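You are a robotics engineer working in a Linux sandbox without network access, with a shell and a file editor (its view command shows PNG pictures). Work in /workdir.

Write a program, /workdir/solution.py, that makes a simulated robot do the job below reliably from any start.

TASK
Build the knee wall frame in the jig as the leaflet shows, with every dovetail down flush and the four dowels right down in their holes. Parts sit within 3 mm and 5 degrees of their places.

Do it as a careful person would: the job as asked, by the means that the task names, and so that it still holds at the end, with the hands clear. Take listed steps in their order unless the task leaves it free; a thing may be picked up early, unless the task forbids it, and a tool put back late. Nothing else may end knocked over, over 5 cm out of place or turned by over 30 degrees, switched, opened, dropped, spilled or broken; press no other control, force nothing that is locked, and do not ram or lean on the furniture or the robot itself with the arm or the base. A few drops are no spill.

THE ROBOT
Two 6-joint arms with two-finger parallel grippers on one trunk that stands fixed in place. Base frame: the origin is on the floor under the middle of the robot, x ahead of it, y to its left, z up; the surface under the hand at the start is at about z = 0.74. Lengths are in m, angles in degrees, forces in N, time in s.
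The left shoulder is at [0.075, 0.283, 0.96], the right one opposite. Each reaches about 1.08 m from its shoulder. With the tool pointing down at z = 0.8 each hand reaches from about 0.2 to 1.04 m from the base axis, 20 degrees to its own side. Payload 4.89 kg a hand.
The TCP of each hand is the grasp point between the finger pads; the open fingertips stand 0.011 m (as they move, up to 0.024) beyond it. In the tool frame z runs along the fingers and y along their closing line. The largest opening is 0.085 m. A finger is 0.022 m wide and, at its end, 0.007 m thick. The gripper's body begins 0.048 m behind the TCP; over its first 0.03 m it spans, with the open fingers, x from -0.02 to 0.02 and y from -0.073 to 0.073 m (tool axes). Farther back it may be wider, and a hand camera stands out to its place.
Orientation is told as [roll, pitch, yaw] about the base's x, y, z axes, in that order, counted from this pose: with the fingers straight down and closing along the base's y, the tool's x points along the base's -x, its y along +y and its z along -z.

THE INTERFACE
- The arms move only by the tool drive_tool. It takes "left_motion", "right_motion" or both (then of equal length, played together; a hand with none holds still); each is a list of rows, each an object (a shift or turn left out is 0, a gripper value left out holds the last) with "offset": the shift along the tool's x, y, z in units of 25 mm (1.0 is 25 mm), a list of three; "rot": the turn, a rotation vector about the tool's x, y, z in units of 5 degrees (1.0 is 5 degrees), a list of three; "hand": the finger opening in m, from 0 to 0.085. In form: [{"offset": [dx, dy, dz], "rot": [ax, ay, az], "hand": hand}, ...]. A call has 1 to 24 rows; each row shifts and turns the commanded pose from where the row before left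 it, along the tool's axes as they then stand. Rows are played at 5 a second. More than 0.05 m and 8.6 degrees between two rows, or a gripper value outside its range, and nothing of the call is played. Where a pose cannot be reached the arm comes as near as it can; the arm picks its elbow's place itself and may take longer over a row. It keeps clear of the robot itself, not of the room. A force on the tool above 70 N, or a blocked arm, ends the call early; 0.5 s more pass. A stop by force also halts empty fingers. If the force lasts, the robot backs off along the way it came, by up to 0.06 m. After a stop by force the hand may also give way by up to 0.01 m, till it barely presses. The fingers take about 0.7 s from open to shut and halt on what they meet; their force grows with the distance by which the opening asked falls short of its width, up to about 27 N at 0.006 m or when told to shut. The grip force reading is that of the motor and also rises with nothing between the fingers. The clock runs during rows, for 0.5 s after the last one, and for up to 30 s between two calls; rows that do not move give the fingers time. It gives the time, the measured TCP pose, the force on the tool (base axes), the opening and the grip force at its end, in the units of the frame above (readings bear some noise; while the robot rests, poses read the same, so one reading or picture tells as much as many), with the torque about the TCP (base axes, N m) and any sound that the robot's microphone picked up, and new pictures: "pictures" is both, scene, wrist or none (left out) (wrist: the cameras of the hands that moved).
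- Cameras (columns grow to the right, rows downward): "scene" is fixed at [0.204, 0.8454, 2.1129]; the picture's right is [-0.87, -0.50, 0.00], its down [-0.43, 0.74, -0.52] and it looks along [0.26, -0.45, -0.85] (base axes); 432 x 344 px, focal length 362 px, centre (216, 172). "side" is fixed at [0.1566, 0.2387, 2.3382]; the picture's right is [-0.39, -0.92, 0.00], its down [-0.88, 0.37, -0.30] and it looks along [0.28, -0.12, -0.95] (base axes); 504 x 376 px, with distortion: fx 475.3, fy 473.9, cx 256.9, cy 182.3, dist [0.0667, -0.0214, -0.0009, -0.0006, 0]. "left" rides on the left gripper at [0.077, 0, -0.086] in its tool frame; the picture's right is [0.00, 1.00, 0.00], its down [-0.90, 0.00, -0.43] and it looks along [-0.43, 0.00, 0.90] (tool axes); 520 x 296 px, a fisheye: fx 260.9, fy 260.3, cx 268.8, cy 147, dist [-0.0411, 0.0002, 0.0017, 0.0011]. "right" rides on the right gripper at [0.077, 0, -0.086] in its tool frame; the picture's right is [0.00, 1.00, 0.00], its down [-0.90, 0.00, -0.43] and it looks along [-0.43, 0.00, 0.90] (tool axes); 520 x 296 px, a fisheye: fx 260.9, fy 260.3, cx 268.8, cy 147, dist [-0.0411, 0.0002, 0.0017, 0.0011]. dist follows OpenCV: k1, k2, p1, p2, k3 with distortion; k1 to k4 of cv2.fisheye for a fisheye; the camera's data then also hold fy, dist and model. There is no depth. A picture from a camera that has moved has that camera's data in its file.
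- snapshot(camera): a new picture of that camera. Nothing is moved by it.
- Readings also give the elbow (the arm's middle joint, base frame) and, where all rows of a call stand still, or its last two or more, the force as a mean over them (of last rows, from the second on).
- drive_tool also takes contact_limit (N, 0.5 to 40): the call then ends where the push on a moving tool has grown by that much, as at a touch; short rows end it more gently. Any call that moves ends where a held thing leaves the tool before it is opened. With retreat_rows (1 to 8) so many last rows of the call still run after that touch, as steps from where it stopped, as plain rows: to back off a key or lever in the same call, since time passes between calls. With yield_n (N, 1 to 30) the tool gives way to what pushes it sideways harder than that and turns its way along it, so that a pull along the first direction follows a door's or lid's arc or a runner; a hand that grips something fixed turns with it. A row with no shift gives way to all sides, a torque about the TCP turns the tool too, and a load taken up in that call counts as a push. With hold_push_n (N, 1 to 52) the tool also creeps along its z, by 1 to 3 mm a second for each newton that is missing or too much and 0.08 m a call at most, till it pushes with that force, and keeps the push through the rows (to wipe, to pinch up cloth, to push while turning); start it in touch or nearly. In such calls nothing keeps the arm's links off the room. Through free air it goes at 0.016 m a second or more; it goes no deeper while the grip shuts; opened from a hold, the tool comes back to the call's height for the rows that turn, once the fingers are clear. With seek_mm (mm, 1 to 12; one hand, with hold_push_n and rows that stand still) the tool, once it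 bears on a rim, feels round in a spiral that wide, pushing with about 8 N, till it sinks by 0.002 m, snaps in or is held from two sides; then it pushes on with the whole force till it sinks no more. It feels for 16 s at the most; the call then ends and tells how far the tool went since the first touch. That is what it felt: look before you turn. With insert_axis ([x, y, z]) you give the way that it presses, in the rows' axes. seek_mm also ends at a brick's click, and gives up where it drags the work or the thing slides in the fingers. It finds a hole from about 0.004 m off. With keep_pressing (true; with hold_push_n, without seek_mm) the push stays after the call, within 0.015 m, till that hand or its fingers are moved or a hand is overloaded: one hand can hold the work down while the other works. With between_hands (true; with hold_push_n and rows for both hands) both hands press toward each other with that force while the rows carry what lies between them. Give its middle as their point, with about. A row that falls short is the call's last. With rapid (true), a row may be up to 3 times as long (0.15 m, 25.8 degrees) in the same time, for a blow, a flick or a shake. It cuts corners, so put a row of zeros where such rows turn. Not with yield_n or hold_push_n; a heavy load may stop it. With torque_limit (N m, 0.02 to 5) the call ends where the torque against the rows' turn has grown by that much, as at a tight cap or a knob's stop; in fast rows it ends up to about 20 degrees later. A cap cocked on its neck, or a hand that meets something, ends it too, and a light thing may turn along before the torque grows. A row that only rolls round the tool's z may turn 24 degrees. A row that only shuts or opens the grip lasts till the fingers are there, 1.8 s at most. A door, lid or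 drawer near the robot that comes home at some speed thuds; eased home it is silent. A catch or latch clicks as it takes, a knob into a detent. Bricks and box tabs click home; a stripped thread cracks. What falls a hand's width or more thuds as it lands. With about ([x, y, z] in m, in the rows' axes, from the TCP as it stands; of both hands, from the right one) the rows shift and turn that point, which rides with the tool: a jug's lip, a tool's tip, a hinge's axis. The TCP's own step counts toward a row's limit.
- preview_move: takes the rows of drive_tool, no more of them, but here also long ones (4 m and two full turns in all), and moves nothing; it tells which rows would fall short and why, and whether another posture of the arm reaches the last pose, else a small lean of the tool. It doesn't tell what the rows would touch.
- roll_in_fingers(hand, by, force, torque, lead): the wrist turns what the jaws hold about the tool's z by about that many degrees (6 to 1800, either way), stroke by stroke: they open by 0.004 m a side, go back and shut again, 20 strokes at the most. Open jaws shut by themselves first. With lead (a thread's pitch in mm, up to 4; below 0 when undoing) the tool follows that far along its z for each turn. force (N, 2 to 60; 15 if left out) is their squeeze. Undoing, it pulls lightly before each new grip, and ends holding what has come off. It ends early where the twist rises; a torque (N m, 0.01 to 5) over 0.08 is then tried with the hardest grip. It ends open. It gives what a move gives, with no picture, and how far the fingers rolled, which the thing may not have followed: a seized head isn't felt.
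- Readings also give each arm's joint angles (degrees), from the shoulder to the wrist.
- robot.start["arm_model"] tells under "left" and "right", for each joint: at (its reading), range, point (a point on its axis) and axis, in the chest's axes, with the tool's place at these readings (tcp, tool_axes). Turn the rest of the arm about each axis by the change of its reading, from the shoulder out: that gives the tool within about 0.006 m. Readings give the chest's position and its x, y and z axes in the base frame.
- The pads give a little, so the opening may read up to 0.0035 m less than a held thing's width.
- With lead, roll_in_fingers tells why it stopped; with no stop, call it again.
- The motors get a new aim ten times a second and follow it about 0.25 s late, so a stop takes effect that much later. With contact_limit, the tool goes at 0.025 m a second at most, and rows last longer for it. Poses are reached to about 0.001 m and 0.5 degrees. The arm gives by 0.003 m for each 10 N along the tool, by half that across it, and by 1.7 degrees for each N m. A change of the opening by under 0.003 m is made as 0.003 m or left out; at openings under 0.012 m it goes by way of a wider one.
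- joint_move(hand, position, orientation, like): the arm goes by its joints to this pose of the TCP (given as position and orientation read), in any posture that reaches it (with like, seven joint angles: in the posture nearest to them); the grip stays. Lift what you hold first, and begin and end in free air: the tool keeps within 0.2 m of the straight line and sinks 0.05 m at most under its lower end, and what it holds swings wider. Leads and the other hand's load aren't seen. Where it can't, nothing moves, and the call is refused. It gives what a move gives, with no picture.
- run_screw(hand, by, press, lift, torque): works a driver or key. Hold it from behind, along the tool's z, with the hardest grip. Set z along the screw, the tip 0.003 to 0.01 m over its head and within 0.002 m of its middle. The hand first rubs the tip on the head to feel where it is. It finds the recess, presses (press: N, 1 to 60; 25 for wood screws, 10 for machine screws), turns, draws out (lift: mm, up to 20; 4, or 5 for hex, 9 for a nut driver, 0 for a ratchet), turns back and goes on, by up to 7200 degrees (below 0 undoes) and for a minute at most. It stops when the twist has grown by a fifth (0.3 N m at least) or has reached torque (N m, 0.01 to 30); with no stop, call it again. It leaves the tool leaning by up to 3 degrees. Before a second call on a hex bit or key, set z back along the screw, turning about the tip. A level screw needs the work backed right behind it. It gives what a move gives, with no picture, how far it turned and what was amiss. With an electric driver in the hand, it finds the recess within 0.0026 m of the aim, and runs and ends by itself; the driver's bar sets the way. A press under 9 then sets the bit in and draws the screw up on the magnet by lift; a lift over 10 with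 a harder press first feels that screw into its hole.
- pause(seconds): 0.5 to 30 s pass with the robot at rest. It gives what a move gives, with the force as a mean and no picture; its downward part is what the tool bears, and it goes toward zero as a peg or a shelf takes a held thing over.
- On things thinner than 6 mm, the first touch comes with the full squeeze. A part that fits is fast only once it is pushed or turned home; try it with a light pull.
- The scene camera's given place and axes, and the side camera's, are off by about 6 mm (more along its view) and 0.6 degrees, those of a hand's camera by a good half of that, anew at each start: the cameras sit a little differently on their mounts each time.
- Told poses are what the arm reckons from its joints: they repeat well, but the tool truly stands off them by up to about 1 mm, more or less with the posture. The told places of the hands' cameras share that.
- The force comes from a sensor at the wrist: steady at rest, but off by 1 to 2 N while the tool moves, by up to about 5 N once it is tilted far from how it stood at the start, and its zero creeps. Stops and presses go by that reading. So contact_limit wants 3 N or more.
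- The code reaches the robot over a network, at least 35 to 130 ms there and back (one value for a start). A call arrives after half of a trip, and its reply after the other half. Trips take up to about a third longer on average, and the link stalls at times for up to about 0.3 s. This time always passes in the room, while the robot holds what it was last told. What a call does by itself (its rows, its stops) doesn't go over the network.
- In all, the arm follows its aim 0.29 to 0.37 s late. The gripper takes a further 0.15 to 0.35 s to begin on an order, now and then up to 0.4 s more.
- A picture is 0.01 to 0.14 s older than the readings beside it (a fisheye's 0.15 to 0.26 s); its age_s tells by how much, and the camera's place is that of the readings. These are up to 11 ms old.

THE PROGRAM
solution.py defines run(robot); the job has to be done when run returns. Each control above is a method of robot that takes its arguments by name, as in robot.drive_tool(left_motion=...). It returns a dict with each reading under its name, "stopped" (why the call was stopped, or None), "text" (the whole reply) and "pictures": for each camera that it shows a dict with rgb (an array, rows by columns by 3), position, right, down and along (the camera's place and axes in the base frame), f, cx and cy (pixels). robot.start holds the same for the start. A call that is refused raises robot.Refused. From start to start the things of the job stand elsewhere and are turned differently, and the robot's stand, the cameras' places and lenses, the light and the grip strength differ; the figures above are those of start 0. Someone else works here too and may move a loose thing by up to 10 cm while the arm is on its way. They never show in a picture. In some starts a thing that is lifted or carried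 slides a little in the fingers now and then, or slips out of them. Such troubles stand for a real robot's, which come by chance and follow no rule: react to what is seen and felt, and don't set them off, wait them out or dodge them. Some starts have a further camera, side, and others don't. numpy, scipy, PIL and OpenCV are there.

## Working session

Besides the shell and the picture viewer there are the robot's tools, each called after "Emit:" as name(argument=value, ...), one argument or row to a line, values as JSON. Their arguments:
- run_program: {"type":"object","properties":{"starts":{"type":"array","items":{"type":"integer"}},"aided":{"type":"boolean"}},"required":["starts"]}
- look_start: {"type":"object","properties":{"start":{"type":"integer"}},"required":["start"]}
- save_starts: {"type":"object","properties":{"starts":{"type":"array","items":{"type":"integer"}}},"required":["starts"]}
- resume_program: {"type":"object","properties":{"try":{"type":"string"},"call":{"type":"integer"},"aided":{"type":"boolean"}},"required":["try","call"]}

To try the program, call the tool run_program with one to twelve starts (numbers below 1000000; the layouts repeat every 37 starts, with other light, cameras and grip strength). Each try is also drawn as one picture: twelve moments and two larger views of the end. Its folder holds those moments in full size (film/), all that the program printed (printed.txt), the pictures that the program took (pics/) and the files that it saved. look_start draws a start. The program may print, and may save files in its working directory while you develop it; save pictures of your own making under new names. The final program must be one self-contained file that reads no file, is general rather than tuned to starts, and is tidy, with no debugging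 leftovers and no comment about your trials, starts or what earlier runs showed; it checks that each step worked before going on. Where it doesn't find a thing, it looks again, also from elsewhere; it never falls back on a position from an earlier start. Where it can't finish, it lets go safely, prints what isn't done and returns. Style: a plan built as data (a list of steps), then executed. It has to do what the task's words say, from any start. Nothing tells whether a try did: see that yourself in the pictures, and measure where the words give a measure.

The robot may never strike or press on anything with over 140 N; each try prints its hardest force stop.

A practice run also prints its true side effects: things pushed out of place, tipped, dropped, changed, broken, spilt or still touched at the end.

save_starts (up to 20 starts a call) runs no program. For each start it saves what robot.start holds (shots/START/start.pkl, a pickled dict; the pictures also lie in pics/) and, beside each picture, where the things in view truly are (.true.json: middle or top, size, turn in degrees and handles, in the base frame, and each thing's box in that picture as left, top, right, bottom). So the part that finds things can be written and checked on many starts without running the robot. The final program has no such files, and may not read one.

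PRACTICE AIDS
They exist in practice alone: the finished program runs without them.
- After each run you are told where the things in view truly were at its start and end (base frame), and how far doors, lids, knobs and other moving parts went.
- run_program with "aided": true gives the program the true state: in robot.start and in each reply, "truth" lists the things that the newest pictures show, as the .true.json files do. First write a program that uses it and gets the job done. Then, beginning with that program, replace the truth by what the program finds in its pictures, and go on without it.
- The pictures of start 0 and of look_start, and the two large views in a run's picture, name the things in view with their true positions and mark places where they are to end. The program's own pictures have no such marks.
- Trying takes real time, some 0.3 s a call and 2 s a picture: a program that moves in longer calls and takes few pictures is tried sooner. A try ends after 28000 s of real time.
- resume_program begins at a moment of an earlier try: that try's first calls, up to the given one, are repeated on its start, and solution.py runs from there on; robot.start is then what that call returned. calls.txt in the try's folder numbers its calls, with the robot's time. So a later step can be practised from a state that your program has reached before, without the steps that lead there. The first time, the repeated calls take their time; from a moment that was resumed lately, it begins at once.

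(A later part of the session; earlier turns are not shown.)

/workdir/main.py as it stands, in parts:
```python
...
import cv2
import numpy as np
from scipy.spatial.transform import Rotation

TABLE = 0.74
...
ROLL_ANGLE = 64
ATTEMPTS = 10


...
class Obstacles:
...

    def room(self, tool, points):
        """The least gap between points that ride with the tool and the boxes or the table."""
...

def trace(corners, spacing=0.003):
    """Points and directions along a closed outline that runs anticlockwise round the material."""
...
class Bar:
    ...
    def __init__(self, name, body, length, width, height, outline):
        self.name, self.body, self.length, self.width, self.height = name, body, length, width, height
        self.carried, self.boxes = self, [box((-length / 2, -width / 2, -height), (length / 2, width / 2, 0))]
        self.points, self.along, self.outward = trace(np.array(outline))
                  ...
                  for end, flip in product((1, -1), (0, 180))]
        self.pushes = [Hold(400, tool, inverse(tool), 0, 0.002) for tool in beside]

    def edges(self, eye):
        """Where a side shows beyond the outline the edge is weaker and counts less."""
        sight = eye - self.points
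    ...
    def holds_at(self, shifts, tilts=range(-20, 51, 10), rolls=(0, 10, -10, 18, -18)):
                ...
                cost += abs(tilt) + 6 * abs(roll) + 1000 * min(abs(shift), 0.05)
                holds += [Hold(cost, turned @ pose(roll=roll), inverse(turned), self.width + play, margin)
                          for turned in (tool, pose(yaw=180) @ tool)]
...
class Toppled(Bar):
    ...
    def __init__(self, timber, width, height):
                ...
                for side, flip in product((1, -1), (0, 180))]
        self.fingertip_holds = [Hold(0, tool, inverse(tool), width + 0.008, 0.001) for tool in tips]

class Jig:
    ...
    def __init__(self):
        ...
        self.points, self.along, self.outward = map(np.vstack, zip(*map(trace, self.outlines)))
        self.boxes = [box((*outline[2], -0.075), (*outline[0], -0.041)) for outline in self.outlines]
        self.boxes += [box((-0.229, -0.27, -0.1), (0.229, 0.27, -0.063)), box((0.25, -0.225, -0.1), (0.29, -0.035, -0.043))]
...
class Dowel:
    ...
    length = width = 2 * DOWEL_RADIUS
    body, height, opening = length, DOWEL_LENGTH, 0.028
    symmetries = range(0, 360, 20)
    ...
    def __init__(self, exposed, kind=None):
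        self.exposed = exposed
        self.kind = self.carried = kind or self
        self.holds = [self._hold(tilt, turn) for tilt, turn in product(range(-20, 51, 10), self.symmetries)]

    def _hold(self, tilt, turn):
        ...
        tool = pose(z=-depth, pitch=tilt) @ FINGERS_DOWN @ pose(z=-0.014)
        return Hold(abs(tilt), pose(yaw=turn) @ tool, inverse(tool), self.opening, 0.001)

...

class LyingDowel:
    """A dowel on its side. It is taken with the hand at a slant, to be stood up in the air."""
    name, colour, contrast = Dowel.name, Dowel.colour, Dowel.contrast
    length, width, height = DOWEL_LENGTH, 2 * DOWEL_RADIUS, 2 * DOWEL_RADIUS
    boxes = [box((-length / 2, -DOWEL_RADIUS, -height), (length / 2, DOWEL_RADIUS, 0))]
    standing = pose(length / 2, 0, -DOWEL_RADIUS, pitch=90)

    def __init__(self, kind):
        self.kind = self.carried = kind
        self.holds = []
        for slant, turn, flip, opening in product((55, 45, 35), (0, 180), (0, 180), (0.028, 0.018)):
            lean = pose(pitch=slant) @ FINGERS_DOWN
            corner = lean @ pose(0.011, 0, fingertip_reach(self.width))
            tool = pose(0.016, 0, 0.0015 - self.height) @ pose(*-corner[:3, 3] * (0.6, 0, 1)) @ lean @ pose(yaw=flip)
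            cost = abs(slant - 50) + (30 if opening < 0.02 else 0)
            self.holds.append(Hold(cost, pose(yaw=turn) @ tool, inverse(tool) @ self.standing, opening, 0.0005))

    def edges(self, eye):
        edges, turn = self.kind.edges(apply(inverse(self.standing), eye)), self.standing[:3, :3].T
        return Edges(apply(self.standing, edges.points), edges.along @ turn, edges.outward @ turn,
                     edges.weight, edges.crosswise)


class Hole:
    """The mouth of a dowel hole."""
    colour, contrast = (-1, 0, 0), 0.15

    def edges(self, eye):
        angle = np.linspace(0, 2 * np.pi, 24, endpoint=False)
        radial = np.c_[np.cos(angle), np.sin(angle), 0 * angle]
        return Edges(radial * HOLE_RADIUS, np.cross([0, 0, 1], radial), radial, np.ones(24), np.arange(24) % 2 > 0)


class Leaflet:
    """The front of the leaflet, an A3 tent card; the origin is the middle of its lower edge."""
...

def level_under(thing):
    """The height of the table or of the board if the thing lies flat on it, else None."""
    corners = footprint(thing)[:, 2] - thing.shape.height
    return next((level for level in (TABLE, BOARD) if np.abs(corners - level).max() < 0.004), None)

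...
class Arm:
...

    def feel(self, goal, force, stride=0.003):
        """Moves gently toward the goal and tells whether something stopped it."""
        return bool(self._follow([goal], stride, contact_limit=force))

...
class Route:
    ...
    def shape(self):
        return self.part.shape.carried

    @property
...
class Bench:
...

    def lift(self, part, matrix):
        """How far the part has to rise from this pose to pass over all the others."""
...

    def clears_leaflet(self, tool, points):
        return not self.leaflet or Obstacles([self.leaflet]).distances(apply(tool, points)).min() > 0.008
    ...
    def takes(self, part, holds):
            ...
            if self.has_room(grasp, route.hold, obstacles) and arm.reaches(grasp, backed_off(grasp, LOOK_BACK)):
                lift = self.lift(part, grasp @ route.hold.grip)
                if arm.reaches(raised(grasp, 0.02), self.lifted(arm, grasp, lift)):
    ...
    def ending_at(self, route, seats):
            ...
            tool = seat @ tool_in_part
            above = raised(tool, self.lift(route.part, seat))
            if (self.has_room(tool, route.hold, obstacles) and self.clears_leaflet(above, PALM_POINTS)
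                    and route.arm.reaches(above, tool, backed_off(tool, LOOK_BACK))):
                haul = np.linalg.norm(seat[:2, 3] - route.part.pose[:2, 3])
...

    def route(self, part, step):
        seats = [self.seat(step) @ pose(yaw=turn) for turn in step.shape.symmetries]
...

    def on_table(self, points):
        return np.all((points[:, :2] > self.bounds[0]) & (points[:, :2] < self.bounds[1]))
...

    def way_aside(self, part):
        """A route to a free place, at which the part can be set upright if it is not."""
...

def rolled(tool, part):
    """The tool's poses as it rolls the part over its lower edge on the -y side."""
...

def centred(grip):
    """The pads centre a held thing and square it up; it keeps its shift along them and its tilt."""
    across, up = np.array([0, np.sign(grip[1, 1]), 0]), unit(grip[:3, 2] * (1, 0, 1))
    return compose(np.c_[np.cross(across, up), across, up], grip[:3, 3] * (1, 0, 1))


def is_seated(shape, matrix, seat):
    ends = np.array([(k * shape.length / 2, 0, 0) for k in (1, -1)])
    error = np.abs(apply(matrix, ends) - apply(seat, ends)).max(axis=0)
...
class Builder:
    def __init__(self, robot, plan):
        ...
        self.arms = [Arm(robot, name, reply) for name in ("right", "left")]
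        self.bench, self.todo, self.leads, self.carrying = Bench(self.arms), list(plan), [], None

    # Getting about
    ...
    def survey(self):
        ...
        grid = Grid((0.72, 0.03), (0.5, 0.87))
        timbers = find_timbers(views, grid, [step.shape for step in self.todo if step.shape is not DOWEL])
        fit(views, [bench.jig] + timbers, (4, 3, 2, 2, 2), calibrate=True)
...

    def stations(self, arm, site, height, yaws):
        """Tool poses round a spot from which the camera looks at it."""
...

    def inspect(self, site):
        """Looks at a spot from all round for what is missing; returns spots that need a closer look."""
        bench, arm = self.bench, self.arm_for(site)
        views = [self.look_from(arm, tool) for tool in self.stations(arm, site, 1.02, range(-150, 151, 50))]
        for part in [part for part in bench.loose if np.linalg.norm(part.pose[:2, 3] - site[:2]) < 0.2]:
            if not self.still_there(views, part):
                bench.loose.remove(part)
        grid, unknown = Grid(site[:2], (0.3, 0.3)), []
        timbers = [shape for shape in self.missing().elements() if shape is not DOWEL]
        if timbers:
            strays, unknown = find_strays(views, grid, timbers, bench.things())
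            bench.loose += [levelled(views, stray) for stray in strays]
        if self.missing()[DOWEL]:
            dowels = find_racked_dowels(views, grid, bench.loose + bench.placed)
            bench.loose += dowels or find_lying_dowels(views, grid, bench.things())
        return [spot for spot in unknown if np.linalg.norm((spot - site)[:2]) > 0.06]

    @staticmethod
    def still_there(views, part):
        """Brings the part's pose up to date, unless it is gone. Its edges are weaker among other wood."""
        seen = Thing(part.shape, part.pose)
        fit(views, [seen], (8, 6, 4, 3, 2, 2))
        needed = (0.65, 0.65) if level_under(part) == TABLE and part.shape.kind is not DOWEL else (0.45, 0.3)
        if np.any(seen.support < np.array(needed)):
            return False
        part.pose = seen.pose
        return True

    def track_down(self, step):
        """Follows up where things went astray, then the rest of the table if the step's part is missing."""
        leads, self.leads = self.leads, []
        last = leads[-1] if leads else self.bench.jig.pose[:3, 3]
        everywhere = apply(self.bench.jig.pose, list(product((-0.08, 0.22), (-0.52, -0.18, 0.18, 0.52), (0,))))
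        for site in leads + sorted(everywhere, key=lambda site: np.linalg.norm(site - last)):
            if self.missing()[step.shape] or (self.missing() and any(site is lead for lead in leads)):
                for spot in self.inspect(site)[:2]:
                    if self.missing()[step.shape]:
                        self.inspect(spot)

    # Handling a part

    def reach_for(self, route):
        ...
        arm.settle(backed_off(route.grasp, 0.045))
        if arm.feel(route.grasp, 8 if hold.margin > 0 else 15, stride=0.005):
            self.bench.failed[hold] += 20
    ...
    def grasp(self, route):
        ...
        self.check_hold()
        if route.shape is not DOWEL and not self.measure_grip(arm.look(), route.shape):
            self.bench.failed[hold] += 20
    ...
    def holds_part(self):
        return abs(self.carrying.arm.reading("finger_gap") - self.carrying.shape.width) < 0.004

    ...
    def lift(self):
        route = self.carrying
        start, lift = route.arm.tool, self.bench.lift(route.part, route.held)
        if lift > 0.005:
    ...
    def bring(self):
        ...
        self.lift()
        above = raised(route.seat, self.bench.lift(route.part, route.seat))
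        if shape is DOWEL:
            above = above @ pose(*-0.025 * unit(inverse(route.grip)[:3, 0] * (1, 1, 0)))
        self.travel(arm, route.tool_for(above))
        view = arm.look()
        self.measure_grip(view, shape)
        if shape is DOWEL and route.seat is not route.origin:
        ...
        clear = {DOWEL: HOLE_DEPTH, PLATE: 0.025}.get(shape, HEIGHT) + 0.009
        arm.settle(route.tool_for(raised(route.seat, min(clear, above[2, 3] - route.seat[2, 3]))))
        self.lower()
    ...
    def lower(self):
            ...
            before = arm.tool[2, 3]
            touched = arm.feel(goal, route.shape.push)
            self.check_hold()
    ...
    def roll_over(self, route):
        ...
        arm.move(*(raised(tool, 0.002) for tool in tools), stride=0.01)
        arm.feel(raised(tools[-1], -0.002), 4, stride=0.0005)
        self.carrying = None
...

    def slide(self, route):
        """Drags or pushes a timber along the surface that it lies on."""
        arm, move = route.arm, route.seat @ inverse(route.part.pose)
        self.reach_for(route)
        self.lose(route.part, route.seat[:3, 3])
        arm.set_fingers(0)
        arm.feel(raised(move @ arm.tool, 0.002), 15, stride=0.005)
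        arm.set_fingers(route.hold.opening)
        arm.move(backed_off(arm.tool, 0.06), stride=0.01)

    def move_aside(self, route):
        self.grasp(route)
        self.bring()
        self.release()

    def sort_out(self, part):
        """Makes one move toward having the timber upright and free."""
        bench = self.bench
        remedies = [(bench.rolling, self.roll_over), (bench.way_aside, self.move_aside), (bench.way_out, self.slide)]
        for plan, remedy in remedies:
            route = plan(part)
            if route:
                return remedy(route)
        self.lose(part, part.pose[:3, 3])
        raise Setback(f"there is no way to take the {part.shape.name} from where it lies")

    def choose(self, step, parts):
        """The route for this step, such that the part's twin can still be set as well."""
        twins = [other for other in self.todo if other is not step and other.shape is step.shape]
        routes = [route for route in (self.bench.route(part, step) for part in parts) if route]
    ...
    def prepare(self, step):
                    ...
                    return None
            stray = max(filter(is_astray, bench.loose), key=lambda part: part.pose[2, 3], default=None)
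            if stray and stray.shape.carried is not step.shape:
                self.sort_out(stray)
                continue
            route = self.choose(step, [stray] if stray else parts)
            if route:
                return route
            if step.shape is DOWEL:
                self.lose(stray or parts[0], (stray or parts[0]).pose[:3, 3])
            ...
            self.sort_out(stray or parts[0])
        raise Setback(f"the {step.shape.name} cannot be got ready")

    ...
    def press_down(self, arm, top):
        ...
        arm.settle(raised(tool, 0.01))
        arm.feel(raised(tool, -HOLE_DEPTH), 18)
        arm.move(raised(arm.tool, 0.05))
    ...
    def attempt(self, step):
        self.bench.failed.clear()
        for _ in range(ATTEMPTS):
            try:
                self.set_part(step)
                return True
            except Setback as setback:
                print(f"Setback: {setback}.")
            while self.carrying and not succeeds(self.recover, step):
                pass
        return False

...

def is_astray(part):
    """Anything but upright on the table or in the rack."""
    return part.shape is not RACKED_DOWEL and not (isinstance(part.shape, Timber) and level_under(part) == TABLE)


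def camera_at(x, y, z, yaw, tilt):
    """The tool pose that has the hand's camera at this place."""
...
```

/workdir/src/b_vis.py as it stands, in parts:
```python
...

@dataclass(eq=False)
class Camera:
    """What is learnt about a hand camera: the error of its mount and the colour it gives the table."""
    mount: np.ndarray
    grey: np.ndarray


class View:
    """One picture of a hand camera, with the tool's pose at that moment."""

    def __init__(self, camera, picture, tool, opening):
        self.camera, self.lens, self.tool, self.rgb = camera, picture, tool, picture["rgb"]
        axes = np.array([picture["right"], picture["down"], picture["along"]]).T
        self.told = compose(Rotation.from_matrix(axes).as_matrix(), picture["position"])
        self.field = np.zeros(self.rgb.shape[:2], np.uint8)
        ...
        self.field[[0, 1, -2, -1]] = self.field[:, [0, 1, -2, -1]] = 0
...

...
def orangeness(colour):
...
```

View /workdir/tmp/m.png

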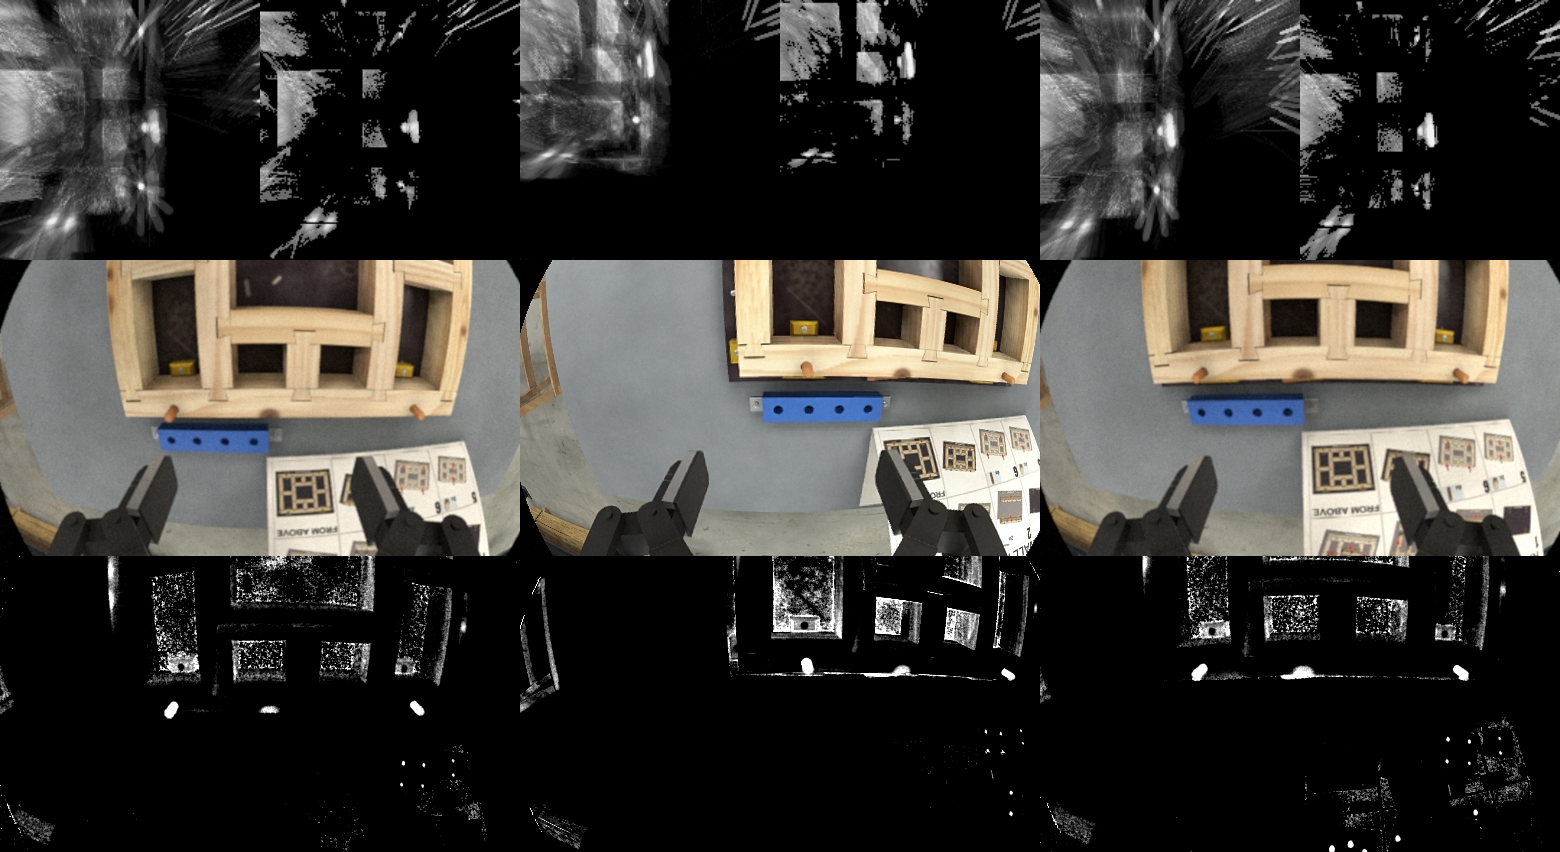

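```bash
cd /workdir; cat > tmp/u10.py <<'E'
exec(open('/workdir/tmp/u9.py').read().split('ims=[]')[0])
P=pose(0.792,0.014,0.764,yaw=96); ims=[]
for i in (2,):
    L=parts[i+1].split('found')[0]
    views=[R.view(int(x)) for x in re.findall(r'#(\d+) pic',L)]
    for v in views:
        c,m=v.look_at(apply(P,[[(x,0,-0.003) for x in (-0.02,0,0.02)]]).astype(np.float32)); print(v.pose[:3,3].round(2),c[0].round(2).tolist(),m[0])
        u=v.project(apply(inverse(v.pose),P[:3,3])).astype(int); im=np.pad(v.rgb,((60,60),(60,60),(0,0)))[u[1]:u[1]+120,u[0]:u[0]+120]
        ims.append(cv2.resize(im,(260,260),interpolation=cv2.INTER_CUBIC))
    v=views[3]
    for name,p in (('board',(0,0,-0.063)),('cell',(0.1345,0.05,-0.063)),('side',(0.08,0.161,-0.063)),('knot',(0.196,0.005,0)),('stop',(0.1514,0.15,-0.041)),('wall',(0.162,0.05,-0.04)),('set',(0.189,0.161,0.02))):
        print(name,v.look_at(apply(R.jig,[[p]]).astype(np.float32))[0][0,0].round(2))
cv2.imwrite('/workdir/tmp/m.png',np.hstack(ims)[...,::-1])
E
python3 tmp/u10.py
```

```text
[0.86 0.07 1.1 ] [[1.0099999904632568, 0.6700000166893005, 0.4399999976158142], [0.9100000262260437, 0.5899999737739563, 0.3700000047683716], [0.8999999761581421, 0.5899999737739563, 0.3700000047683716]] [ True  True  True]
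[0.82 0.13 1.1 ] [[0.800000011920929, 0.5199999809265137, 0.33000001311302185], [1.0099999904632568, 0.6600000262260437, 0.4099999964237213], [0.9700000286102295, 0.6299999952316284, 0.3799999952316284]] [ True  True  True]
[0.72 0.11 1.1 ] [[0.8399999737739563, 0.550000011920929, 0.3400000035762787], [0.8100000023841858, 0.5299999713897705, 0.3400000035762787], [0.9100000262260437, 0.6100000143051147, 0.3799999952316284]] [ True  True  True]
[0.68 0.02 1.1 ] [[1.2200000286102295, 0.8799999952316284, 0.6200000047683716], [0.9200000166893005, 0.6399999856948853, 0.4699999988079071], [1.690000057220459, 1.409999966621399, 1.1100000143051147]] [ True  True  True]
[ 0.71 -0.07  1.1 ] [[0.8999999761581421, 0.5899999737739563, 0.3799999952316284], [0.9399999976158142, 0.6299999952316284, 0.4000000059604645], [1.0199999809265137, 0.6700000166893005, 0.4099999964237213]] [ True  True  True]
[ 0.77 -0.1   1.1 ] [[0.9300000071525574, 0.6000000238418579, 0.36000001430511475], [0.8799999952316284, 0.5799999833106995, 0.3700000047683716], [0.8199999928474426, 0.5299999713897705, 0.3400000035762787]] [ True  True  True]
board [0. 0. 0.]
cell [0.19 0.16 0.12]
side [0.67 0.61 0.6 ]
knot [1.71 1.45 1.16]
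stop [1.13 0.87 0.4 ]
wall [0.89 0.71 0.55]
set [1.7  1.18 0.75]
```

View /workdir/tmp/m.png

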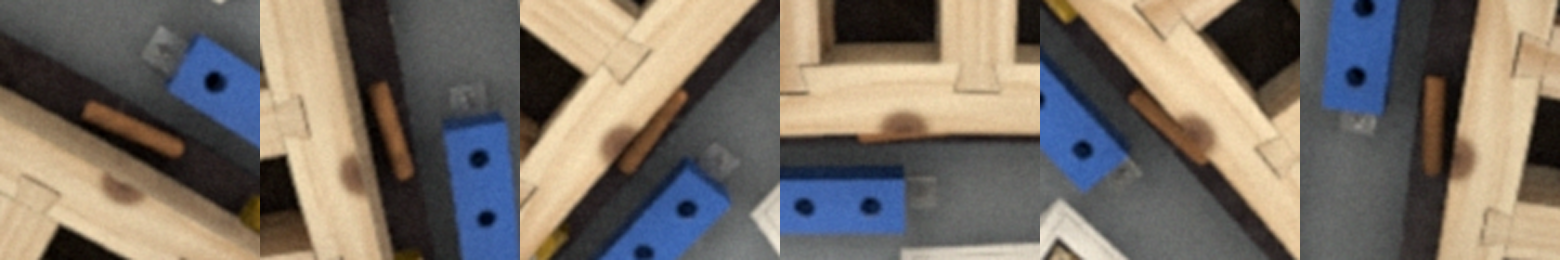

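```bash
cd /workdir; cp -r src old/src_v3; cat > tmp/e3.py <<'E'
exec(open('/workdir/tmp/ed.py').read())
G.rep("import numpy as np\n","import numpy as np\nfrom scipy import ndimage\n")
G.rep('''    def room(self, tool, points):''','''    def hide(self, eye, points):
        """Which of the points cannot be seen from the eye."""
        ends = np.vstack([eye, points + 0.004 * unit(eye - points)])
        hidden = np.zeros(len(points), bool)
        for frame, half in zip(self.frames, self.halves):
            local = apply(frame, ends)
            low, high = ((side * half - local[0]) / (local[1:] - local[0] + 1e-12) for side in (1, -1))
            enters, leaves = np.minimum(low, high).max(axis=1), np.maximum(low, high).min(axis=1)
            hidden |= np.maximum(enters, 0) < np.minimum(leaves, 1)
        return hidden

    def room(self, tool, points):''')
G.between('''@dataclass(eq=False)
class Hold:''','def trace(','''@dataclass(eq=False)
class Hold:
    """A way to take a thing: the tool's pose in the thing's frame, and the carried shape's in the tool's.

    The fingers come with the opening and shut to the span; the margin is the room that they need.
    """
    cost: float
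    tool: np.ndarray
    opening: float
    span: float
    margin: float
    carried: object = None
    grip: np.ndarray = None

    def __post_init__(self):
        if self.grip is None:
            self.grip = inverse(self.tool)


''')
G.rep("self.carried, self.boxes = self, [box(","self.boxes = [box(")
G.rep("[Hold(400, tool, inverse(tool), 0, 0.002) for tool in beside]","[Hold(400, tool, 0, 0, 0.002) for tool in beside]")
G.rep("Hold(cost, turned @ pose(roll=roll), inverse(turned), self.width + play, margin)","Hold(cost, turned @ pose(roll=roll), self.width + play, self.width, margin, grip=inverse(turned))")
G.rep("Hold(0, tool, inverse(tool), width + 0.008, 0.001)","Hold(0, tool, width + 0.008, width, 0.001)")
G.rep("""        self.exposed = exposed
        self.kind = self.carried = kind or self
""","""        self.exposed, self.kind = exposed, kind or self
""")
G.rep("Hold(abs(tilt), pose(yaw=turn) @ tool, inverse(tool), self.opening, 0.001)","Hold(abs(tilt), pose(yaw=turn) @ tool, 0.028, self.width, 0.001, self.kind, inverse(tool))")
G.rep("body, height, opening = length, DOWEL_LENGTH, 0.028","body, height = length, DOWEL_LENGTH")
G.between('class LyingDowel:','''    def edges(self, eye):
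        edges, turn''','''class LyingDowel:
    """A dowel on its side.

    Taken near an end with the hand at a slant, it can be stood up in the air. Any other hold only
    serves to lay it somewhere else, and where there is room for none it is drawn along by a fingertip.
    """
    name, colour, contrast, push = Dowel.name, Dowel.colour, Dowel.contrast, 5
    length, width, height = DOWEL_LENGTH, 2 * DOWEL_RADIUS, 2 * DOWEL_RADIUS
    boxes = [box((-length / 2, -DOWEL_RADIUS, -height), (length / 2, DOWEL_RADIUS, 0))]
    standing = pose(length / 2, 0, -DOWEL_RADIUS, pitch=90)

    def __init__(self, kind):
        self.kind, self.slanted_holds, self.holds, self.end_holds, self.pushes = kind, [], [], [], []
        for turn, flip, (cost, play) in product((0, 180), (0, 180), [(0, 0.016), (30, 0.007)]):
            for slant in (55, 45, 35):
                tool = self._tool(0.0095 + 0.011 * np.cos(np.radians(slant)), slant, flip, self.width)
                self.slanted_holds.append(Hold(cost + abs(slant - 50), pose(yaw=turn) @ tool, self.width + play,
                                               self.width, 0.0005, kind, inverse(tool) @ self.standing))
            for x, slant in product((0, 0.012, 0.025), (0, 15, 30, -15)):
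                tool = pose(yaw=turn) @ self._tool(x, slant, flip, self.width)
                self.holds.append(Hold(cost + abs(slant) + 500 * x, tool, self.width + play, self.width, 0.0005))
            for y, lean in product((0, 0.004, 0.007), (0, 10, 18)):
                tool = pose(yaw=turn + 90) @ self._tool(y, lean, flip, self.length)
                self.holds.append(Hold(cost + lean + 3000 * y + 20, tool, self.length + play, self.length, 0.0005))
        for x, y, yaw, lean, flip in product((0, 0.022, -0.022), (0, 0.007), range(0, 360, 90), (0, 12), (0, 180)):
            tool = pose(x, 0, self.height, yaw=yaw) @ self._tool(y, lean, flip, 0)
            self.pushes.append(Hold(lean + 1000 * y + 200 * abs(x), tool, 0, 0, 0.0005))

    def _tool(self, x, lean, flip, span):
        """The tool with the fingertips at x and their lower corners just off the floor."""
        z = 0.001 + 0.011 * abs(np.sin(np.radians(lean))) - self.height
        return pose(x, 0, z, pitch=lean) @ FINGERS_DOWN @ pose(z=-fingertip_reach(span), yaw=flip)

''')
G.rep("0.1882","0.189",4)
V.rep("ramp((colour[..., 0] - colour[..., 1]) / (colour[..., 0] + 0.1), 0.17, 0.26)","ramp((colour[..., 0] - colour[..., 1]) / (colour[..., 0] + 0.4), 0.15, 0.22)")
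i=V.s.index('def find_lying_dowels')
V.s=V.s[:i]+'''def open_views(views, thing, obstacles):
    """The views in which nothing stands in front of the thing."""
    def hidden_share(eye):
        edges = thing.shape.edges(apply(inverse(thing.pose), eye))
        return obstacles.hide(eye, apply(thing.pose, edges.points)).mean()

    return [view for view in views if hidden_share(view.pose[:3, 3]) < 0.2]


def orange_clouds(views, grid, obstacles):
    """Clouds of points that look orange in all views that can see them, the largest first."""
    points = np.array([grid.at(z) for z in np.arange(TABLE, FRAME_TOP + DOWEL_LENGTH, grid.cell)])
    layers = np.stack([evidence(views, level, orangeness) for level in points], axis=1)
    orange = np.nansum(layers, axis=0) > 1.5
    layers, likely = layers[:, orange], points[orange]
    layers[np.array([obstacles.hide(view.pose[:3, 3], likely) for view in views])] = np.nan
    orange[orange] = (averaged(layers) > 0.7) & (np.nansum(layers, axis=0) > 1.5) & (obstacles.distances(likely) > 0.002)
    labels, _ = ndimage.label(orange)
    sizes = np.bincount(labels[orange])
    return [points[labels == label] for label in np.argsort(-sizes)[:5] if sizes[label] > 60]


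def find_fallen_dowels(views, grid, known):
    """Dowels that lie, lean or stand anywhere."""
    obstacles, dowels = Obstacles(known), []
    for cloud in orange_clouds(views, grid, obstacles):
        middle = cloud.mean(axis=0)
        axis = np.linalg.svd(cloud - middle, full_matrices=False)[2][0]
        x, y, z = axis * np.sign(axis[2] + 1e-9)
        start = pose(*middle, pitch=-np.degrees(np.arcsin(z)), yaw=np.degrees(np.arctan2(y, x))) @ pose(z=DOWEL_RADIUS)
        dowel = Thing(LYING_DOWEL, start, (0.005, 0.003, 0.005, 0.01, 8, 5))
        seen_from = open_views(views, dowel, obstacles)
        if len(seen_from) < 2:
            continue
        shifts = product(np.arange(-0.02, 0.021, 0.002), np.arange(-0.015, 0.01, 0.003), range(-15, 16, 5))
        scan(seen_from, dowel, [start @ pose(x, 0, z, pitch=pitch) for x, z, pitch in shifts], 0.002)
        fit(seen_from, [dowel], (4, 3, 2, 2))
        if min(dowel.support) > 0.55 and not any(np.linalg.norm((d.pose - dowel.pose)[:3, 3]) < 0.01 for d in dowels):
            upright = dowel.pose[2, 0] > 0.9
            dowels.append(Thing(DOWEL, dowel.pose @ LYING_DOWEL.standing) if upright else levelled(seen_from, dowel))
    return dowels
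'''; V.save()
E
python3 tmp/e3.py; ./mk.sh; cat > tmp/u11.py <<'E'
exec(open('/workdir/tmp/u9.py').read().split('ims=[]')[0])
for i in (0,1,2):
    L=parts[i+1].split('found')[0]; site=np.array(re.findall(r"\[(.*?)\]",L)[0].split(),float)/1e3
    views=[R.view(int(x)) for x in re.findall(r'#(\d+) pic',L)]
    t0=time.time(); grid=Grid(site[:2],(0.27,0.27),0.003)
    print([(len(c),c.mean(0).round(3).tolist()) for c in orange_clouds(views,grid,Obstacles(known))],time.time()-t0)
    for d in find_fallen_dowels(views,grid,known): print('  ',d.pose[:3,3].round(4),heading(d.pose),d.pose[2,0],d.support)
E
python3 tmp/u11.py
```

```text
1761 main.py
[(384, [0.7919999957084656, 0.013000000268220901, 0.7630000114440918])] 1.1941547393798828
   [0.7929 0.0122 0.7675] 96.45247276168537 0.03133703030386792 [0.80285714 0.72099448]
[(405, [0.7929999828338623, 0.012000000104308128, 0.7630000114440918])] 1.578150749206543
   [0.7933 0.014  0.764 ] -83.98303985248037 1.3107616091046085e-06 [0.89882698 0.74672709]
[(495, [0.7919999957084656, 0.012000000104308128, 0.7649999856948853])] 1.3777961730957031
```

```bash
cd /workdir; cat > tmp/u12.py <<'E'
exec(open('/workdir/tmp/u9.py').read().split('ims=[]')[0])
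ob=Obstacles(known)
for i in (0,1,2):
    L=parts[i+1].split('found')[0]
    views=[R.view(int(x)) for x in re.findall(r'#(\d+) pic',L)]
    d=Thing(LYING_DOWEL,pose(0.7925,0.014,0.764,yaw=96),(0.005, 0.003, 0.005, 0.01, 8, 5))
    for v in views:
        eye=v.pose[:3,3]; e=d.shape.edges(apply(inverse(d.pose),eye))
        t=Thing(LYING_DOWEL,d.pose); fit([v],[t],(4,3,2,2))
        print(eye.round(2),ob.hide(eye,apply(d.pose,e.points)).mean().round(2),t.pose[:2,3].round(4),t.support.round(2))
    print()
E
python3 tmp/u12.py
```

```text
[0.85 0.06 1.1 ] 0.0 [0.7923 0.0145] [0.82 0.61]
[0.77 0.12 1.1 ] 0.0 [0.7928 0.0128] [0.72 0.55]
[0.67 0.1  1.1 ] 0.58 [0.7944 0.0126] [0.5  0.17]
[0.62 0.01 1.1 ] 1.0 [0.7976 0.0145] [0.6  0.01]
[ 0.67 -0.08  1.1 ] 0.64 [0.7943 0.0122] [0.45 0.34]
[ 0.76 -0.11  1.1 ] 0.0 [0.7934 0.0132] [0.75 0.88]

[ 0.9  -0.07  1.11] 0.0 [0.7928 0.014 ] [0.99 0.94]
[ 0.82 -0.01  1.11] 0.0 [0.7931 0.0114] [0.97 0.77]
[ 0.72 -0.04  1.11] 0.18 [0.7931 0.0139] [0.53 0.39]
[ 0.68 -0.13  1.11] 0.54 [0.7938 0.0126] [0.47 0.23]
[ 0.72 -0.22  1.11] 0.21 [0.7939 0.0139] [0.96 0.55]
[ 0.82 -0.25  1.11] 0.0 [0.7933 0.015 ] [0.91 0.94]
[ 0.9  -0.19  1.11] 0.0 [0.7931 0.0148] [0.97 0.99]

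[0.86 0.07 1.1 ] 0.0 [0.7921 0.0144] [0.74 0.5 ]
[0.82 0.13 1.1 ] 0.0 [0.792  0.0134] [0.79 0.55]
[0.72 0.11 1.1 ] 0.2 [0.7936 0.0136] [0.69 0.5 ]
[0.68 0.02 1.1 ] 0.55 [0.7935 0.0092] [0.48 0.23]
[ 0.71 -0.07  1.1 ] 0.29 [0.7929 0.0148] [0.69 0.23]
[ 0.77 -0.1   1.1 ] 0.0 [0.7924 0.0122] [0.87 0.83]
```

```bash
cd /workdir; cat > tmp/e4.py <<'E'
exec(open('/workdir/tmp/ed.py').read())
G.between('''    def edges(self, eye):
        toward = ''','\n\nclass LyingDowel:','''    def edges(self, eye):
        toward, off_axis = np.arctan2(eye[1], eye[0]), np.hypot(eye[0], eye[1])
        graze, heights = np.arccos(DOWEL_RADIUS / max(off_axis, DOWEL_RADIUS)), -np.arange(0.004, self.exposed - 0.003, 0.002)
        rows = [(toward + side * graze, DOWEL_RADIUS, z, 0) for side, z in product((1, -1), heights)]
        for end, z in [(1, 0)] + [(-1, -DOWEL_LENGTH)] * (self.exposed >= DOWEL_LENGTH):
            beyond = end * (eye[2] - z)
            inset = DOWEL_CHAMFER * (abs(beyond) < off_axis)
            rows += [(toward + np.pi * (beyond > 0) + arc, DOWEL_RADIUS - inset, z - end * (DOWEL_CHAMFER - inset), end)
                     for arc in np.linspace(-1, 1, 9)]
        angle, radius, z, end = np.array(rows).T
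        x, y, at_end = np.cos(angle), np.sin(angle), end != 0
        along = np.where(at_end[:, None], np.c_[-y, x, 0 * x], [0, 0, 1])
        return Edges(np.c_[radius * x, radius * y, z], along, unit(np.c_[x, y, end]), np.where(at_end, 1, 0.3), at_end)
''')
G.rep('''def level_under(thing):''','''def level_under(thing, tolerance=0.004):''')
G.rep("np.abs(corners - level).max() < 0.004), None)","np.abs(corners - level).max() < tolerance), None)")
E
python3 tmp/e4.py; ./mk.sh; python3 tmp/u12.py | grep ' 0.0 '; python3 tmp/u11.py
```

```text
1760 main.py
[0.85 0.06 1.1 ] 0.0 [0.7923 0.0131] [0.82 0.99]
[0.77 0.12 1.1 ] 0.0 [0.7927 0.0126] [0.72 0.77]
[ 0.76 -0.11  1.1 ] 0.0 [0.7931 0.0135] [0.72 0.88]
[ 0.9  -0.07  1.11] 0.0 [0.7927 0.0142] [0.99 0.94]
[ 0.82 -0.01  1.11] 0.0 [0.7929 0.0131] [0.97 0.98]
[ 0.82 -0.25  1.11] 0.0 [0.7934 0.0152] [0.94 0.99]
[ 0.9  -0.19  1.11] 0.0 [0.7931 0.015 ] [0.97 0.99]
[0.86 0.07 1.1 ] 0.0 [0.7924 0.013 ] [0.67 0.99]
[0.82 0.13 1.1 ] 0.0 [0.7921 0.0134] [0.79 0.99]
[ 0.77 -0.1   1.1 ] 0.0 [0.7924 0.0123] [0.86 0.83]
[(384, [0.7919999957084656, 0.013000000268220901, 0.7630000114440918])] 1.4818174839019775
   [0.7927 0.013  0.764 ] 96.48194725407808 -9.25640078720653e-07 [0.79714286 0.90515654]
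[(405, [0.7929999828338623, 0.012000000104308128, 0.7630000114440918])] 1.5020079612731934
   [0.7932 0.0143 0.764 ] -84.3322610718284 7.976233264647405e-06 [0.89296188 0.90785498]
[(495, [0.7919999957084656, 0.012000000104308128, 0.7649999856948853])] 1.2810351848602295
   [0.7927 0.0125 0.764 ] 96.4858589878396 -5.208115572514888e-07 [0.7360515  0.91493776]
```

```bash
cd /workdir; cat > tmp/e5.py <<'E'
exec(open('/workdir/tmp/ed.py').read())
G.rep('def level_under(thing, tolerance=0.004):','def level_under(thing):')
G.rep("max() < tolerance), None)","max() < 0.004), None)")
G.rep("""            for x, slant in product((0, 0.012, 0.025), (0, 15, 30, -15)):
                tool = pose(yaw=turn) @ self._tool(x, slant, flip, self.width)
                self.holds.append(Hold(cost + abs(slant) + 500 * x, tool, self.width + play, self.width, 0.0005))
""","""            for x, slant, z in product((0, 0.012, 0.025), (0, 15, 30, -15), (-0.004, 0)):
                tool = pose(z=z, yaw=turn) @ self._tool(x, slant, flip, self.width)
                self.holds.append(Hold(cost + abs(slant) + 500 * x + 2000 * z, tool, self.width + play, self.width, 0.0005))
""")
G.rep("ATTEMPTS = 10\n","ATTEMPTS, SEARCHES = 10, 2\n")
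A.rep('''    def feel(self, goal, force, stride=0.003):
        """Moves gently toward the goal and tells whether something stopped it."""
        return bool(self._follow([goal], stride, contact_limit=force))''','''    def feel(self, *goals, force, stride=0.003):
        """Moves gently through the goals and tells whether something stopped it."""
        return bool(self._follow(goals, stride, contact_limit=force))''')
J.rep("route.grasp, 8 if hold","route.grasp, force=8 if hold")
J.rep("arm.feel(goal, route.shape.push)","arm.feel(goal, force=route.shape.push)")
J.rep("-0.002), 4, stride","-0.002), force=4, stride")
J.rep("-HOLE_DEPTH), 18)","-HOLE_DEPTH), force=18)")
J.rep("        return self.part.shape.carried\n","        return self.hold.carried or self.part.shape\n")
J.between("    def lift(self, part, matrix):","    def clears_leaflet",'''    def lift(self, route, matrix):
        """How far the part has to rise from this pose to pass over all the others."""
        tops = [footprint(other)[:, 2].max() for other in self.loose if other is not route.part]
        clearance = 0.04 if route.shape.kind is DOWEL else 0.022
        return max(tops + [FRAME_TOP]) + clearance - apply(matrix, bulk(route.shape))[:, 2].min()

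''')
J.rep("self.lift(part, grasp @ route.hold.grip)","self.lift(route, grasp @ route.hold.grip)")
J.rep("self.lift(route.part, seat))","self.lift(route, seat))")
J.rep("self.bench.lift(route.part, route.held)","self.bench.lift(route, route.held)")
J.between("    def route(self, part, step):","    def on_table",'''    def way_round(self, route, start):
        """Poses for a dowel that lead round the frame, since it could not be got out of the cells.

        The last is just outside the frame, next to the seat.
        """
        def side(point):
            return 0 if point[0] > 0 and abs(point[1]) < 0.27 else np.sign(point[1])

        above = inverse(self.jig.pose) @ raised(route.seat, self.lift(route, route.seat))
        start, end = apply(inverse(self.jig.pose), start), above[:3, 3]
        places = [(0.25, 0.29 * side(point)) for point in (start, end) if side(point) and side(start) != side(end)]
        places.append((end[0], side(end) * max(abs(end[1]), 0.29)) if side(end) else (max(end[0], 0.25), end[1]))
        return [self.jig.pose @ compose(above[:3, :3], (x, y, end[2])) for x, y in places]

    def can_pass(self, arm, tool):
        return self.clears_leaflet(tool, PALM_POINTS) and arm.reaches(tool)

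    def route(self, part, step):
        """The best way to set this part, or None."""
        holds = part.shape.holds
        if part.shape is LYING_DOWEL:
            holds = part.shape.slanted_holds if level_under(part) else []
        seats = [self.seat(step) @ pose(yaw=turn) for turn in step.shape.symmetries]
        routes = filter(None, (self.ending_at(route, seats) for route in islice(self.takes(part, holds), 150)))
        first = None
        for route in routes:
            first = first or route
            way = self.way_round(route, part.pose[:3, 3]) if step.shape is DOWEL else []
            if all(self.can_pass(route.arm, matrix @ inverse(route.hold.grip)) for matrix in way):
                return route
        return first and replace(first, cost=first.cost + 50)

''')
J.rep("""            if (self.has_room(tool, route.hold, obstacles) and self.clears_leaflet(above, PALM_POINTS)
                    and route.arm.reaches(above, tool, backed_off(tool, LOOK_BACK))):""","""            if (self.has_room(tool, route.hold, obstacles) and self.can_pass(route.arm, above)
                    and route.arm.reaches(tool, backed_off(tool, LOOK_BACK))):""")
J.between("    def way_aside(self, part):","def rolled(",'''    def way_aside(self, part, step):
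        """A route to a free place, at which the part can be set upright or be taken to its seat."""
        toppled, takes = isinstance(part.shape, Toppled), list(islice(self.takes(part, part.shape.holds), 8))
        places = box_points((0.4, self.bounds[0][1]), (0.8, self.bounds[1][1]), 0.025) if takes else []
        wish = part.pose[:2, 3] if toppled else self.seat(step)[:2, 3]
        places = sorted(places, key=lambda place: np.linalg.norm(place - wish))
        for (x, y), level, yaw in product(places, (TABLE, BOARD)[:1 + toppled], range(0, 360, 15)):
            bench, moved = self.supposing(part, pose(x, y, level + part.shape.height, yaw=yaw))
            if bench.rolling(moved) if toppled else bench.has_floor(moved):
                route = next(filter(None, (self.ending_at(take, [moved.pose]) for take in takes)), None)
                if route and (toppled or bench.route(moved, step)):
                    return route
        return None

    def way_out(self, part):
        """A route on which a hemmed-in part is dragged or pushed to where there is room to take it."""
        shape, obstacles = part.shape, Obstacles(self.things(without=part))
        roomy = [hold for hold in shape.holds if hold.cost < 60]
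        routes = [route for holds in (shape.end_holds, shape.pushes) for route in islice(self.takes(part, holds), 8)]
        for holds, route in product((roomy, shape.end_holds or shape.holds), routes):
            for move in slides(part, route.hold):
                bench, moved = self.supposing(part, part.pose @ move)
                stages = [part.pose @ twisted(share * twist_between(np.eye(4), move)) for share in (0.25, 0.5, 0.75, 1)]
                points = np.vstack([apply(stage, bulk(shape, 0.004)) for stage in stages])
                tools = [stage @ route.hold.tool for stage in stages]
                if (self.on_table(points) and obstacles.distances(points).min() > 0 and route.arm.reaches(tools[-1])
                        and all(self.has_room(tool, route.hold, obstacles) for tool in tools)
                        and any(bench.takes(moved, holds))):
                    return replace(route, seat=moved.pose)
        return None


def slides(part, hold):
    """Moves of a part in its own frame: lengthwise, and for a timber with the end at the hand swung aside."""
    if part.shape is LYING_DOWEL:
        return [pose(end * way) for way in (0.02, 0.035, 0.05, 0.075, 0.1, 0.13, 0.16) for end in (1, -1)]
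    end, length = np.sign(hold.tool[0, 3]), part.shape.length
    if hold.span:
        ways = [(pull, side * swing) for pull in (0, 0.04, 0.08, 0.16) for swing in (0.03, 0.055, 0) for side in (1, -1)]
    else:
        ways = [(-push, side * 0.35 * push) for push in (0.04, 0.07, 0.11) for side in (1, -1, 0)]
    return [pose(end * (pull - length / 2), yaw=np.degrees(swing / length)) @ pose(end * length / 2)
            for pull, swing in ways if pull or swing]


''')
J.between("def centred(grip):","def is_seated",'''def centred(grip):
    """The pads centre a held thing and square it up; it keeps its shift along them and its tilt."""
    across = grip[:3, np.abs(grip[1, :3]).argmax()]
    turn = np.degrees(np.cross(across, (0, np.sign(across[1]), 0)))
    return compose(twisted(np.r_[0, 0, 0, turn])[:3, :3] @ grip[:3, :3], grip[:3, 3] * (1, 0, 1))


''')
J.rep("""        self.bench, self.todo, self.leads, self.carrying = Bench(self.arms), list(plan), [], None
""","""        self.bench, self.todo, self.carrying = Bench(self.arms), list(plan), None
        self.leads, self.searches = [], 0
""")
J.between("    def inspect(self, site):","    # Handling a part",'''    def inspect(self, site):
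        """Looks at a spot from all round for what is missing; returns spots that need a closer look."""
        bench, arm = self.bench, self.arm_for(site)
        turn = 25 * self.searches
        height = 0.96 if set(self.missing()) == {DOWEL} else 1.02
        views = [self.look_from(arm, tool) for tool in self.stations(arm, site, height, range(turn - 150, 151, 50))]
        if len(views) < 2:
            return []
        for part in [part for part in bench.loose if np.linalg.norm(part.pose[:2, 3] - site[:2]) < 0.2]:
            if not self.still_there(views, part):
                bench.loose.remove(part)
        grid, unknown = Grid(site[:2], (0.3, 0.3)), []
        if self.missing_timbers():
            bench.loose += find_timbers(views, grid, self.missing_timbers(), bench.loose + bench.placed)
        if self.missing_timbers():
            strays, unknown = find_strays(views, grid, self.missing_timbers(), bench.things())
            bench.loose += [levelled(views, stray) for stray in strays]
        if self.missing()[DOWEL]:
            bench.loose += find_racked_dowels(views, grid, bench.loose + bench.placed)
        if self.missing()[DOWEL]:
            dowels = find_fallen_dowels(views, Grid(site[:2], (0.27, 0.27), 0.003), bench.things())
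            bench.loose += dowels[:self.missing()[DOWEL]]
        return [spot for spot in unknown if np.linalg.norm((spot - site)[:2]) > 0.06]

    def still_there(self, views, part):
        """Brings the part's pose up to date, unless it is gone. Its edges are weaker among other wood."""
        seen = Thing(part.shape, part.pose)
        views = open_views(views, seen, Obstacles(self.bench.things(without=part)))
        if not views:
            return True
        fit(views, [seen], (8, 6, 4, 3, 2, 2))
        needed = (0.65, 0.65) if level_under(part) == TABLE and part.shape.kind is not DOWEL else (0.45, 0.3)
        if np.any(seen.support < np.array(needed)):
            return False
        part.pose = seen.pose
        return True

    def track_down(self, step):
        """Follows up where things went astray, then the rest of the table if the step's part is missing."""
        leads, self.leads = self.leads, []
        last = leads[-1] if leads else self.bench.jig.pose[:3, 3]
        everywhere = apply(self.bench.jig.pose, list(product((-0.08, 0.22), (-0.52, -0.18, 0.18, 0.52), (0,))))
        everywhere = sorted(everywhere, key=lambda site: np.linalg.norm(site - last))
        for site in leads + everywhere * (self.searches < SEARCHES):
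            if self.missing()[step.shape] or (self.missing() and any(site is lead for lead in leads)):
                for spot in self.inspect(site)[:2]:
                    if self.missing()[step.shape]:
                        self.inspect(spot)
        self.searches += bool(self.missing()[step.shape])

''')
J.rep("""    def stations(self, arm""","""    def missing_timbers(self):
        return [shape for shape in self.missing().elements() if shape is not DOWEL]

    def stations(self, arm""")
J.rep("find_timbers(views, grid, [step.shape for step in self.todo if step.shape is not DOWEL])","find_timbers(views, grid, [step.shape for step in self.todo if step.shape is not DOWEL], [])")
V.rep('''def find_timbers(views, grid, wanted):''','''def find_timbers(views, grid, wanted, known):''')
V.rep('''    layer = agreed(evidence(views, grid.at(top), woodiness))
    for length''','''    layer = agreed(evidence(views, grid.at(top), woodiness))
    for thing in known:
        grid.fill(layer, footprint(thing, 0.004), 0)
    for length''')
J.rep("if route.shape is not DOWEL and not self.measure_grip","if route.shape.kind is not DOWEL and not self.measure_grip")
J.rep("self.carrying.shape.width) < 0.004","self.carrying.hold.span) < 0.004")
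J.between("        above = raised(route.seat, self.bench.lift(route.part, route.seat))","        view = arm.look()",'''        above = raised(route.seat, self.bench.lift(route, route.seat))
        way = self.bench.way_round(route, route.held[:3, 3]) if shape.kind is DOWEL else []
        way = [tool for tool in map(route.tool_for, way) if self.bench.can_pass(arm, tool)]
        for tool in way or [route.tool_for(above)]:
            self.travel(arm, tool)
''')
J.rep('''        arm.settle(route.tool_for(raised(route.seat, min(clear''','''        if way:
            self.travel(arm, route.tool_for(above))
        arm.settle(route.tool_for(raised(route.seat, min(clear''')
J.between("    def slide(self, route):","    def move_aside",'''    def slide(self, route):
        """Drags or pushes a timber along the surface that it lies on, or draws a dowel along by its top."""
        arm, part = route.arm, route.part
        move = inverse(part.pose) @ route.seat
        self.reach_for(route)
        self.lose(part, route.seat[:3, 3])
        if part.shape is LYING_DOWEL:
            arm.feel(raised(arm.tool, -0.006), force=3, stride=0.001)
            start = raised(arm.tool, -0.0015)
        else:
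            arm.set_fingers(0)
            start = raised(arm.tool, 0.002)
        arm.feel(start, part.pose @ move @ inverse(part.pose) @ start, force=15, stride=0.005)
        arm.set_fingers(route.hold.opening)
        arm.move(backed_off(arm.tool, 0.06), stride=0.01)

''')
J.between("    def sort_out(self, part):","    def choose(",'''    def sort_out(self, part):
        """Makes one move toward having the part upright and free."""
        bench, step = self.bench, next(step for step in self.todo if step.shape is part.shape.kind)
        if route := bench.rolling(part):
            self.roll_over(route)
        elif route := bench.way_aside(part, step):
            self.move_aside(route)
        elif not isinstance(part.shape, Dowel) and (route := bench.way_out(part)):
            self.slide(route)
        else:
            self.lose(part, part.pose[:3, 3])
            raise Setback(f"there is no way to take the {part.shape.name} from where it lies")

''')
J.between("            stray = max(filter(is_astray","        raise Setback(f\"the {step.shape.name} cannot be got ready",'''            stray = max(filter(is_astray, bench.loose), key=lambda part: part.pose[2, 3], default=None)
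            if stray and stray.shape is not step.shape:
                self.sort_out(stray)
            elif route := self.choose(step, [stray] if stray else parts):
                return route
            else:
                self.sort_out(stray or parts[0])
''')
J.between("def is_astray(part):","def camera_at",'''def is_astray(part):
    """Whether it is a timber that does not stand upright on the table."""
    return isinstance(part.shape, Toppled) or (isinstance(part.shape, Timber) and level_under(part) != TABLE)


''')
J.rep("""        self.bench.failed.clear()
        for _ in range(ATTEMPTS):
            try:
                self.set_part(step)
                return True
            except Setback as setback:
                print(f"Setback: {setback}.")
            while self.carrying and not succeeds(self.recover, step):
                pass
        return False""","""        self.bench.failed.clear()
        self.searches = 0
        for _ in range(ATTEMPTS):
            if succeeds(self.set_part, step):
                return True
            while self.carrying and not succeeds(self.recover, step):
                pass
            if self.searches > SEARCHES:
                break
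        return False""")
E
python3 tmp/e5.py; ./mk.sh; cat > tmp/t6.py <<'E'
exec(open('/workdir/tmp/t3.py').read().split("if __name__")[0])
rng=np.random.default_rng(0)
for s in range(int(sys.argv[1]),37,int(sys.argv[2])):
    b,B=setup(s,rng,(0.29,0.2)); out=[]; t0=time.time()
    B.loose=B.loose[:4]; B.placed=[Thing(st.shape,B.seat(st)) for st in b.todo[:12]]; b.todo=b.todo[12:]
    while b.todo:
        st=b.todo[0]; ro=b.choose(st,list(B.loose))
        ok=all(B.can_pass(ro.arm,m@inverse(ro.hold.grip)) for m in B.way_round(ro,ro.part.pose[:3,3]))
        out.append(f"{ro.arm.name[0]}{ro.hold.cost:.0f}{'' if ok else '!'}"); B.loose.remove(ro.part)
        B.placed.append(Thing(st.shape,B.seat(st))); b.todo.pop(0)
    print(s,B.jig.pose[:2,3].round(3),round(time.time()-t0),*out)
E
(timeout 550 python3 tmp/t6.py 0 4 & timeout 550 python3 tmp/t6.py 2 4; wait)
```

```text
1817 main.py
0 [0.575 0.05 ] 13 r0 r0 l10 l10
4 [0.575 0.1  ] 5 r0 r0 l0 l10
8 [0.625 0.05 ] 18 r0 r10 l10 l20
12 [0.575 0.05 ] 13 r0 r0 l10 l10
16 [0.525 0.   ] 9 r0 r0 r10 l0
20 [0.575 0.   ] 15 r0 r0 l10 l10
24 [0.525 0.15 ] 2 r0 l0 l0 l0
28 [0.575 0.   ] 17 r0 r0 l10 l10
32 [0.625 0.15 ] 11 r10 l10 l10 l10
36 [0.575 0.15 ] 6 r0 l0 l0 l10
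2 [0.625 0.   ] 19 r0 r0 l20 l20
6 [ 0.675 -0.05 ] 36 r10 r10 r20! r10!
10 [ 0.575 -0.05 ] 18 r0 r0 r20 l10
14 [0.625 0.1  ] 7 r10 r10 l10 l10
18 [0.625 0.15 ] 10 r10 l10 l10 l10
22 [0.575 0.   ] 17 r0 r0 l10 l10
26 [0.575 0.05 ] 11 r0 r0 l10 l10
30 [0.625 0.05 ] 13 r0 r10 l10 l20
34 [ 0.575 -0.05 ] 18 r0 r0 r20 l10
```

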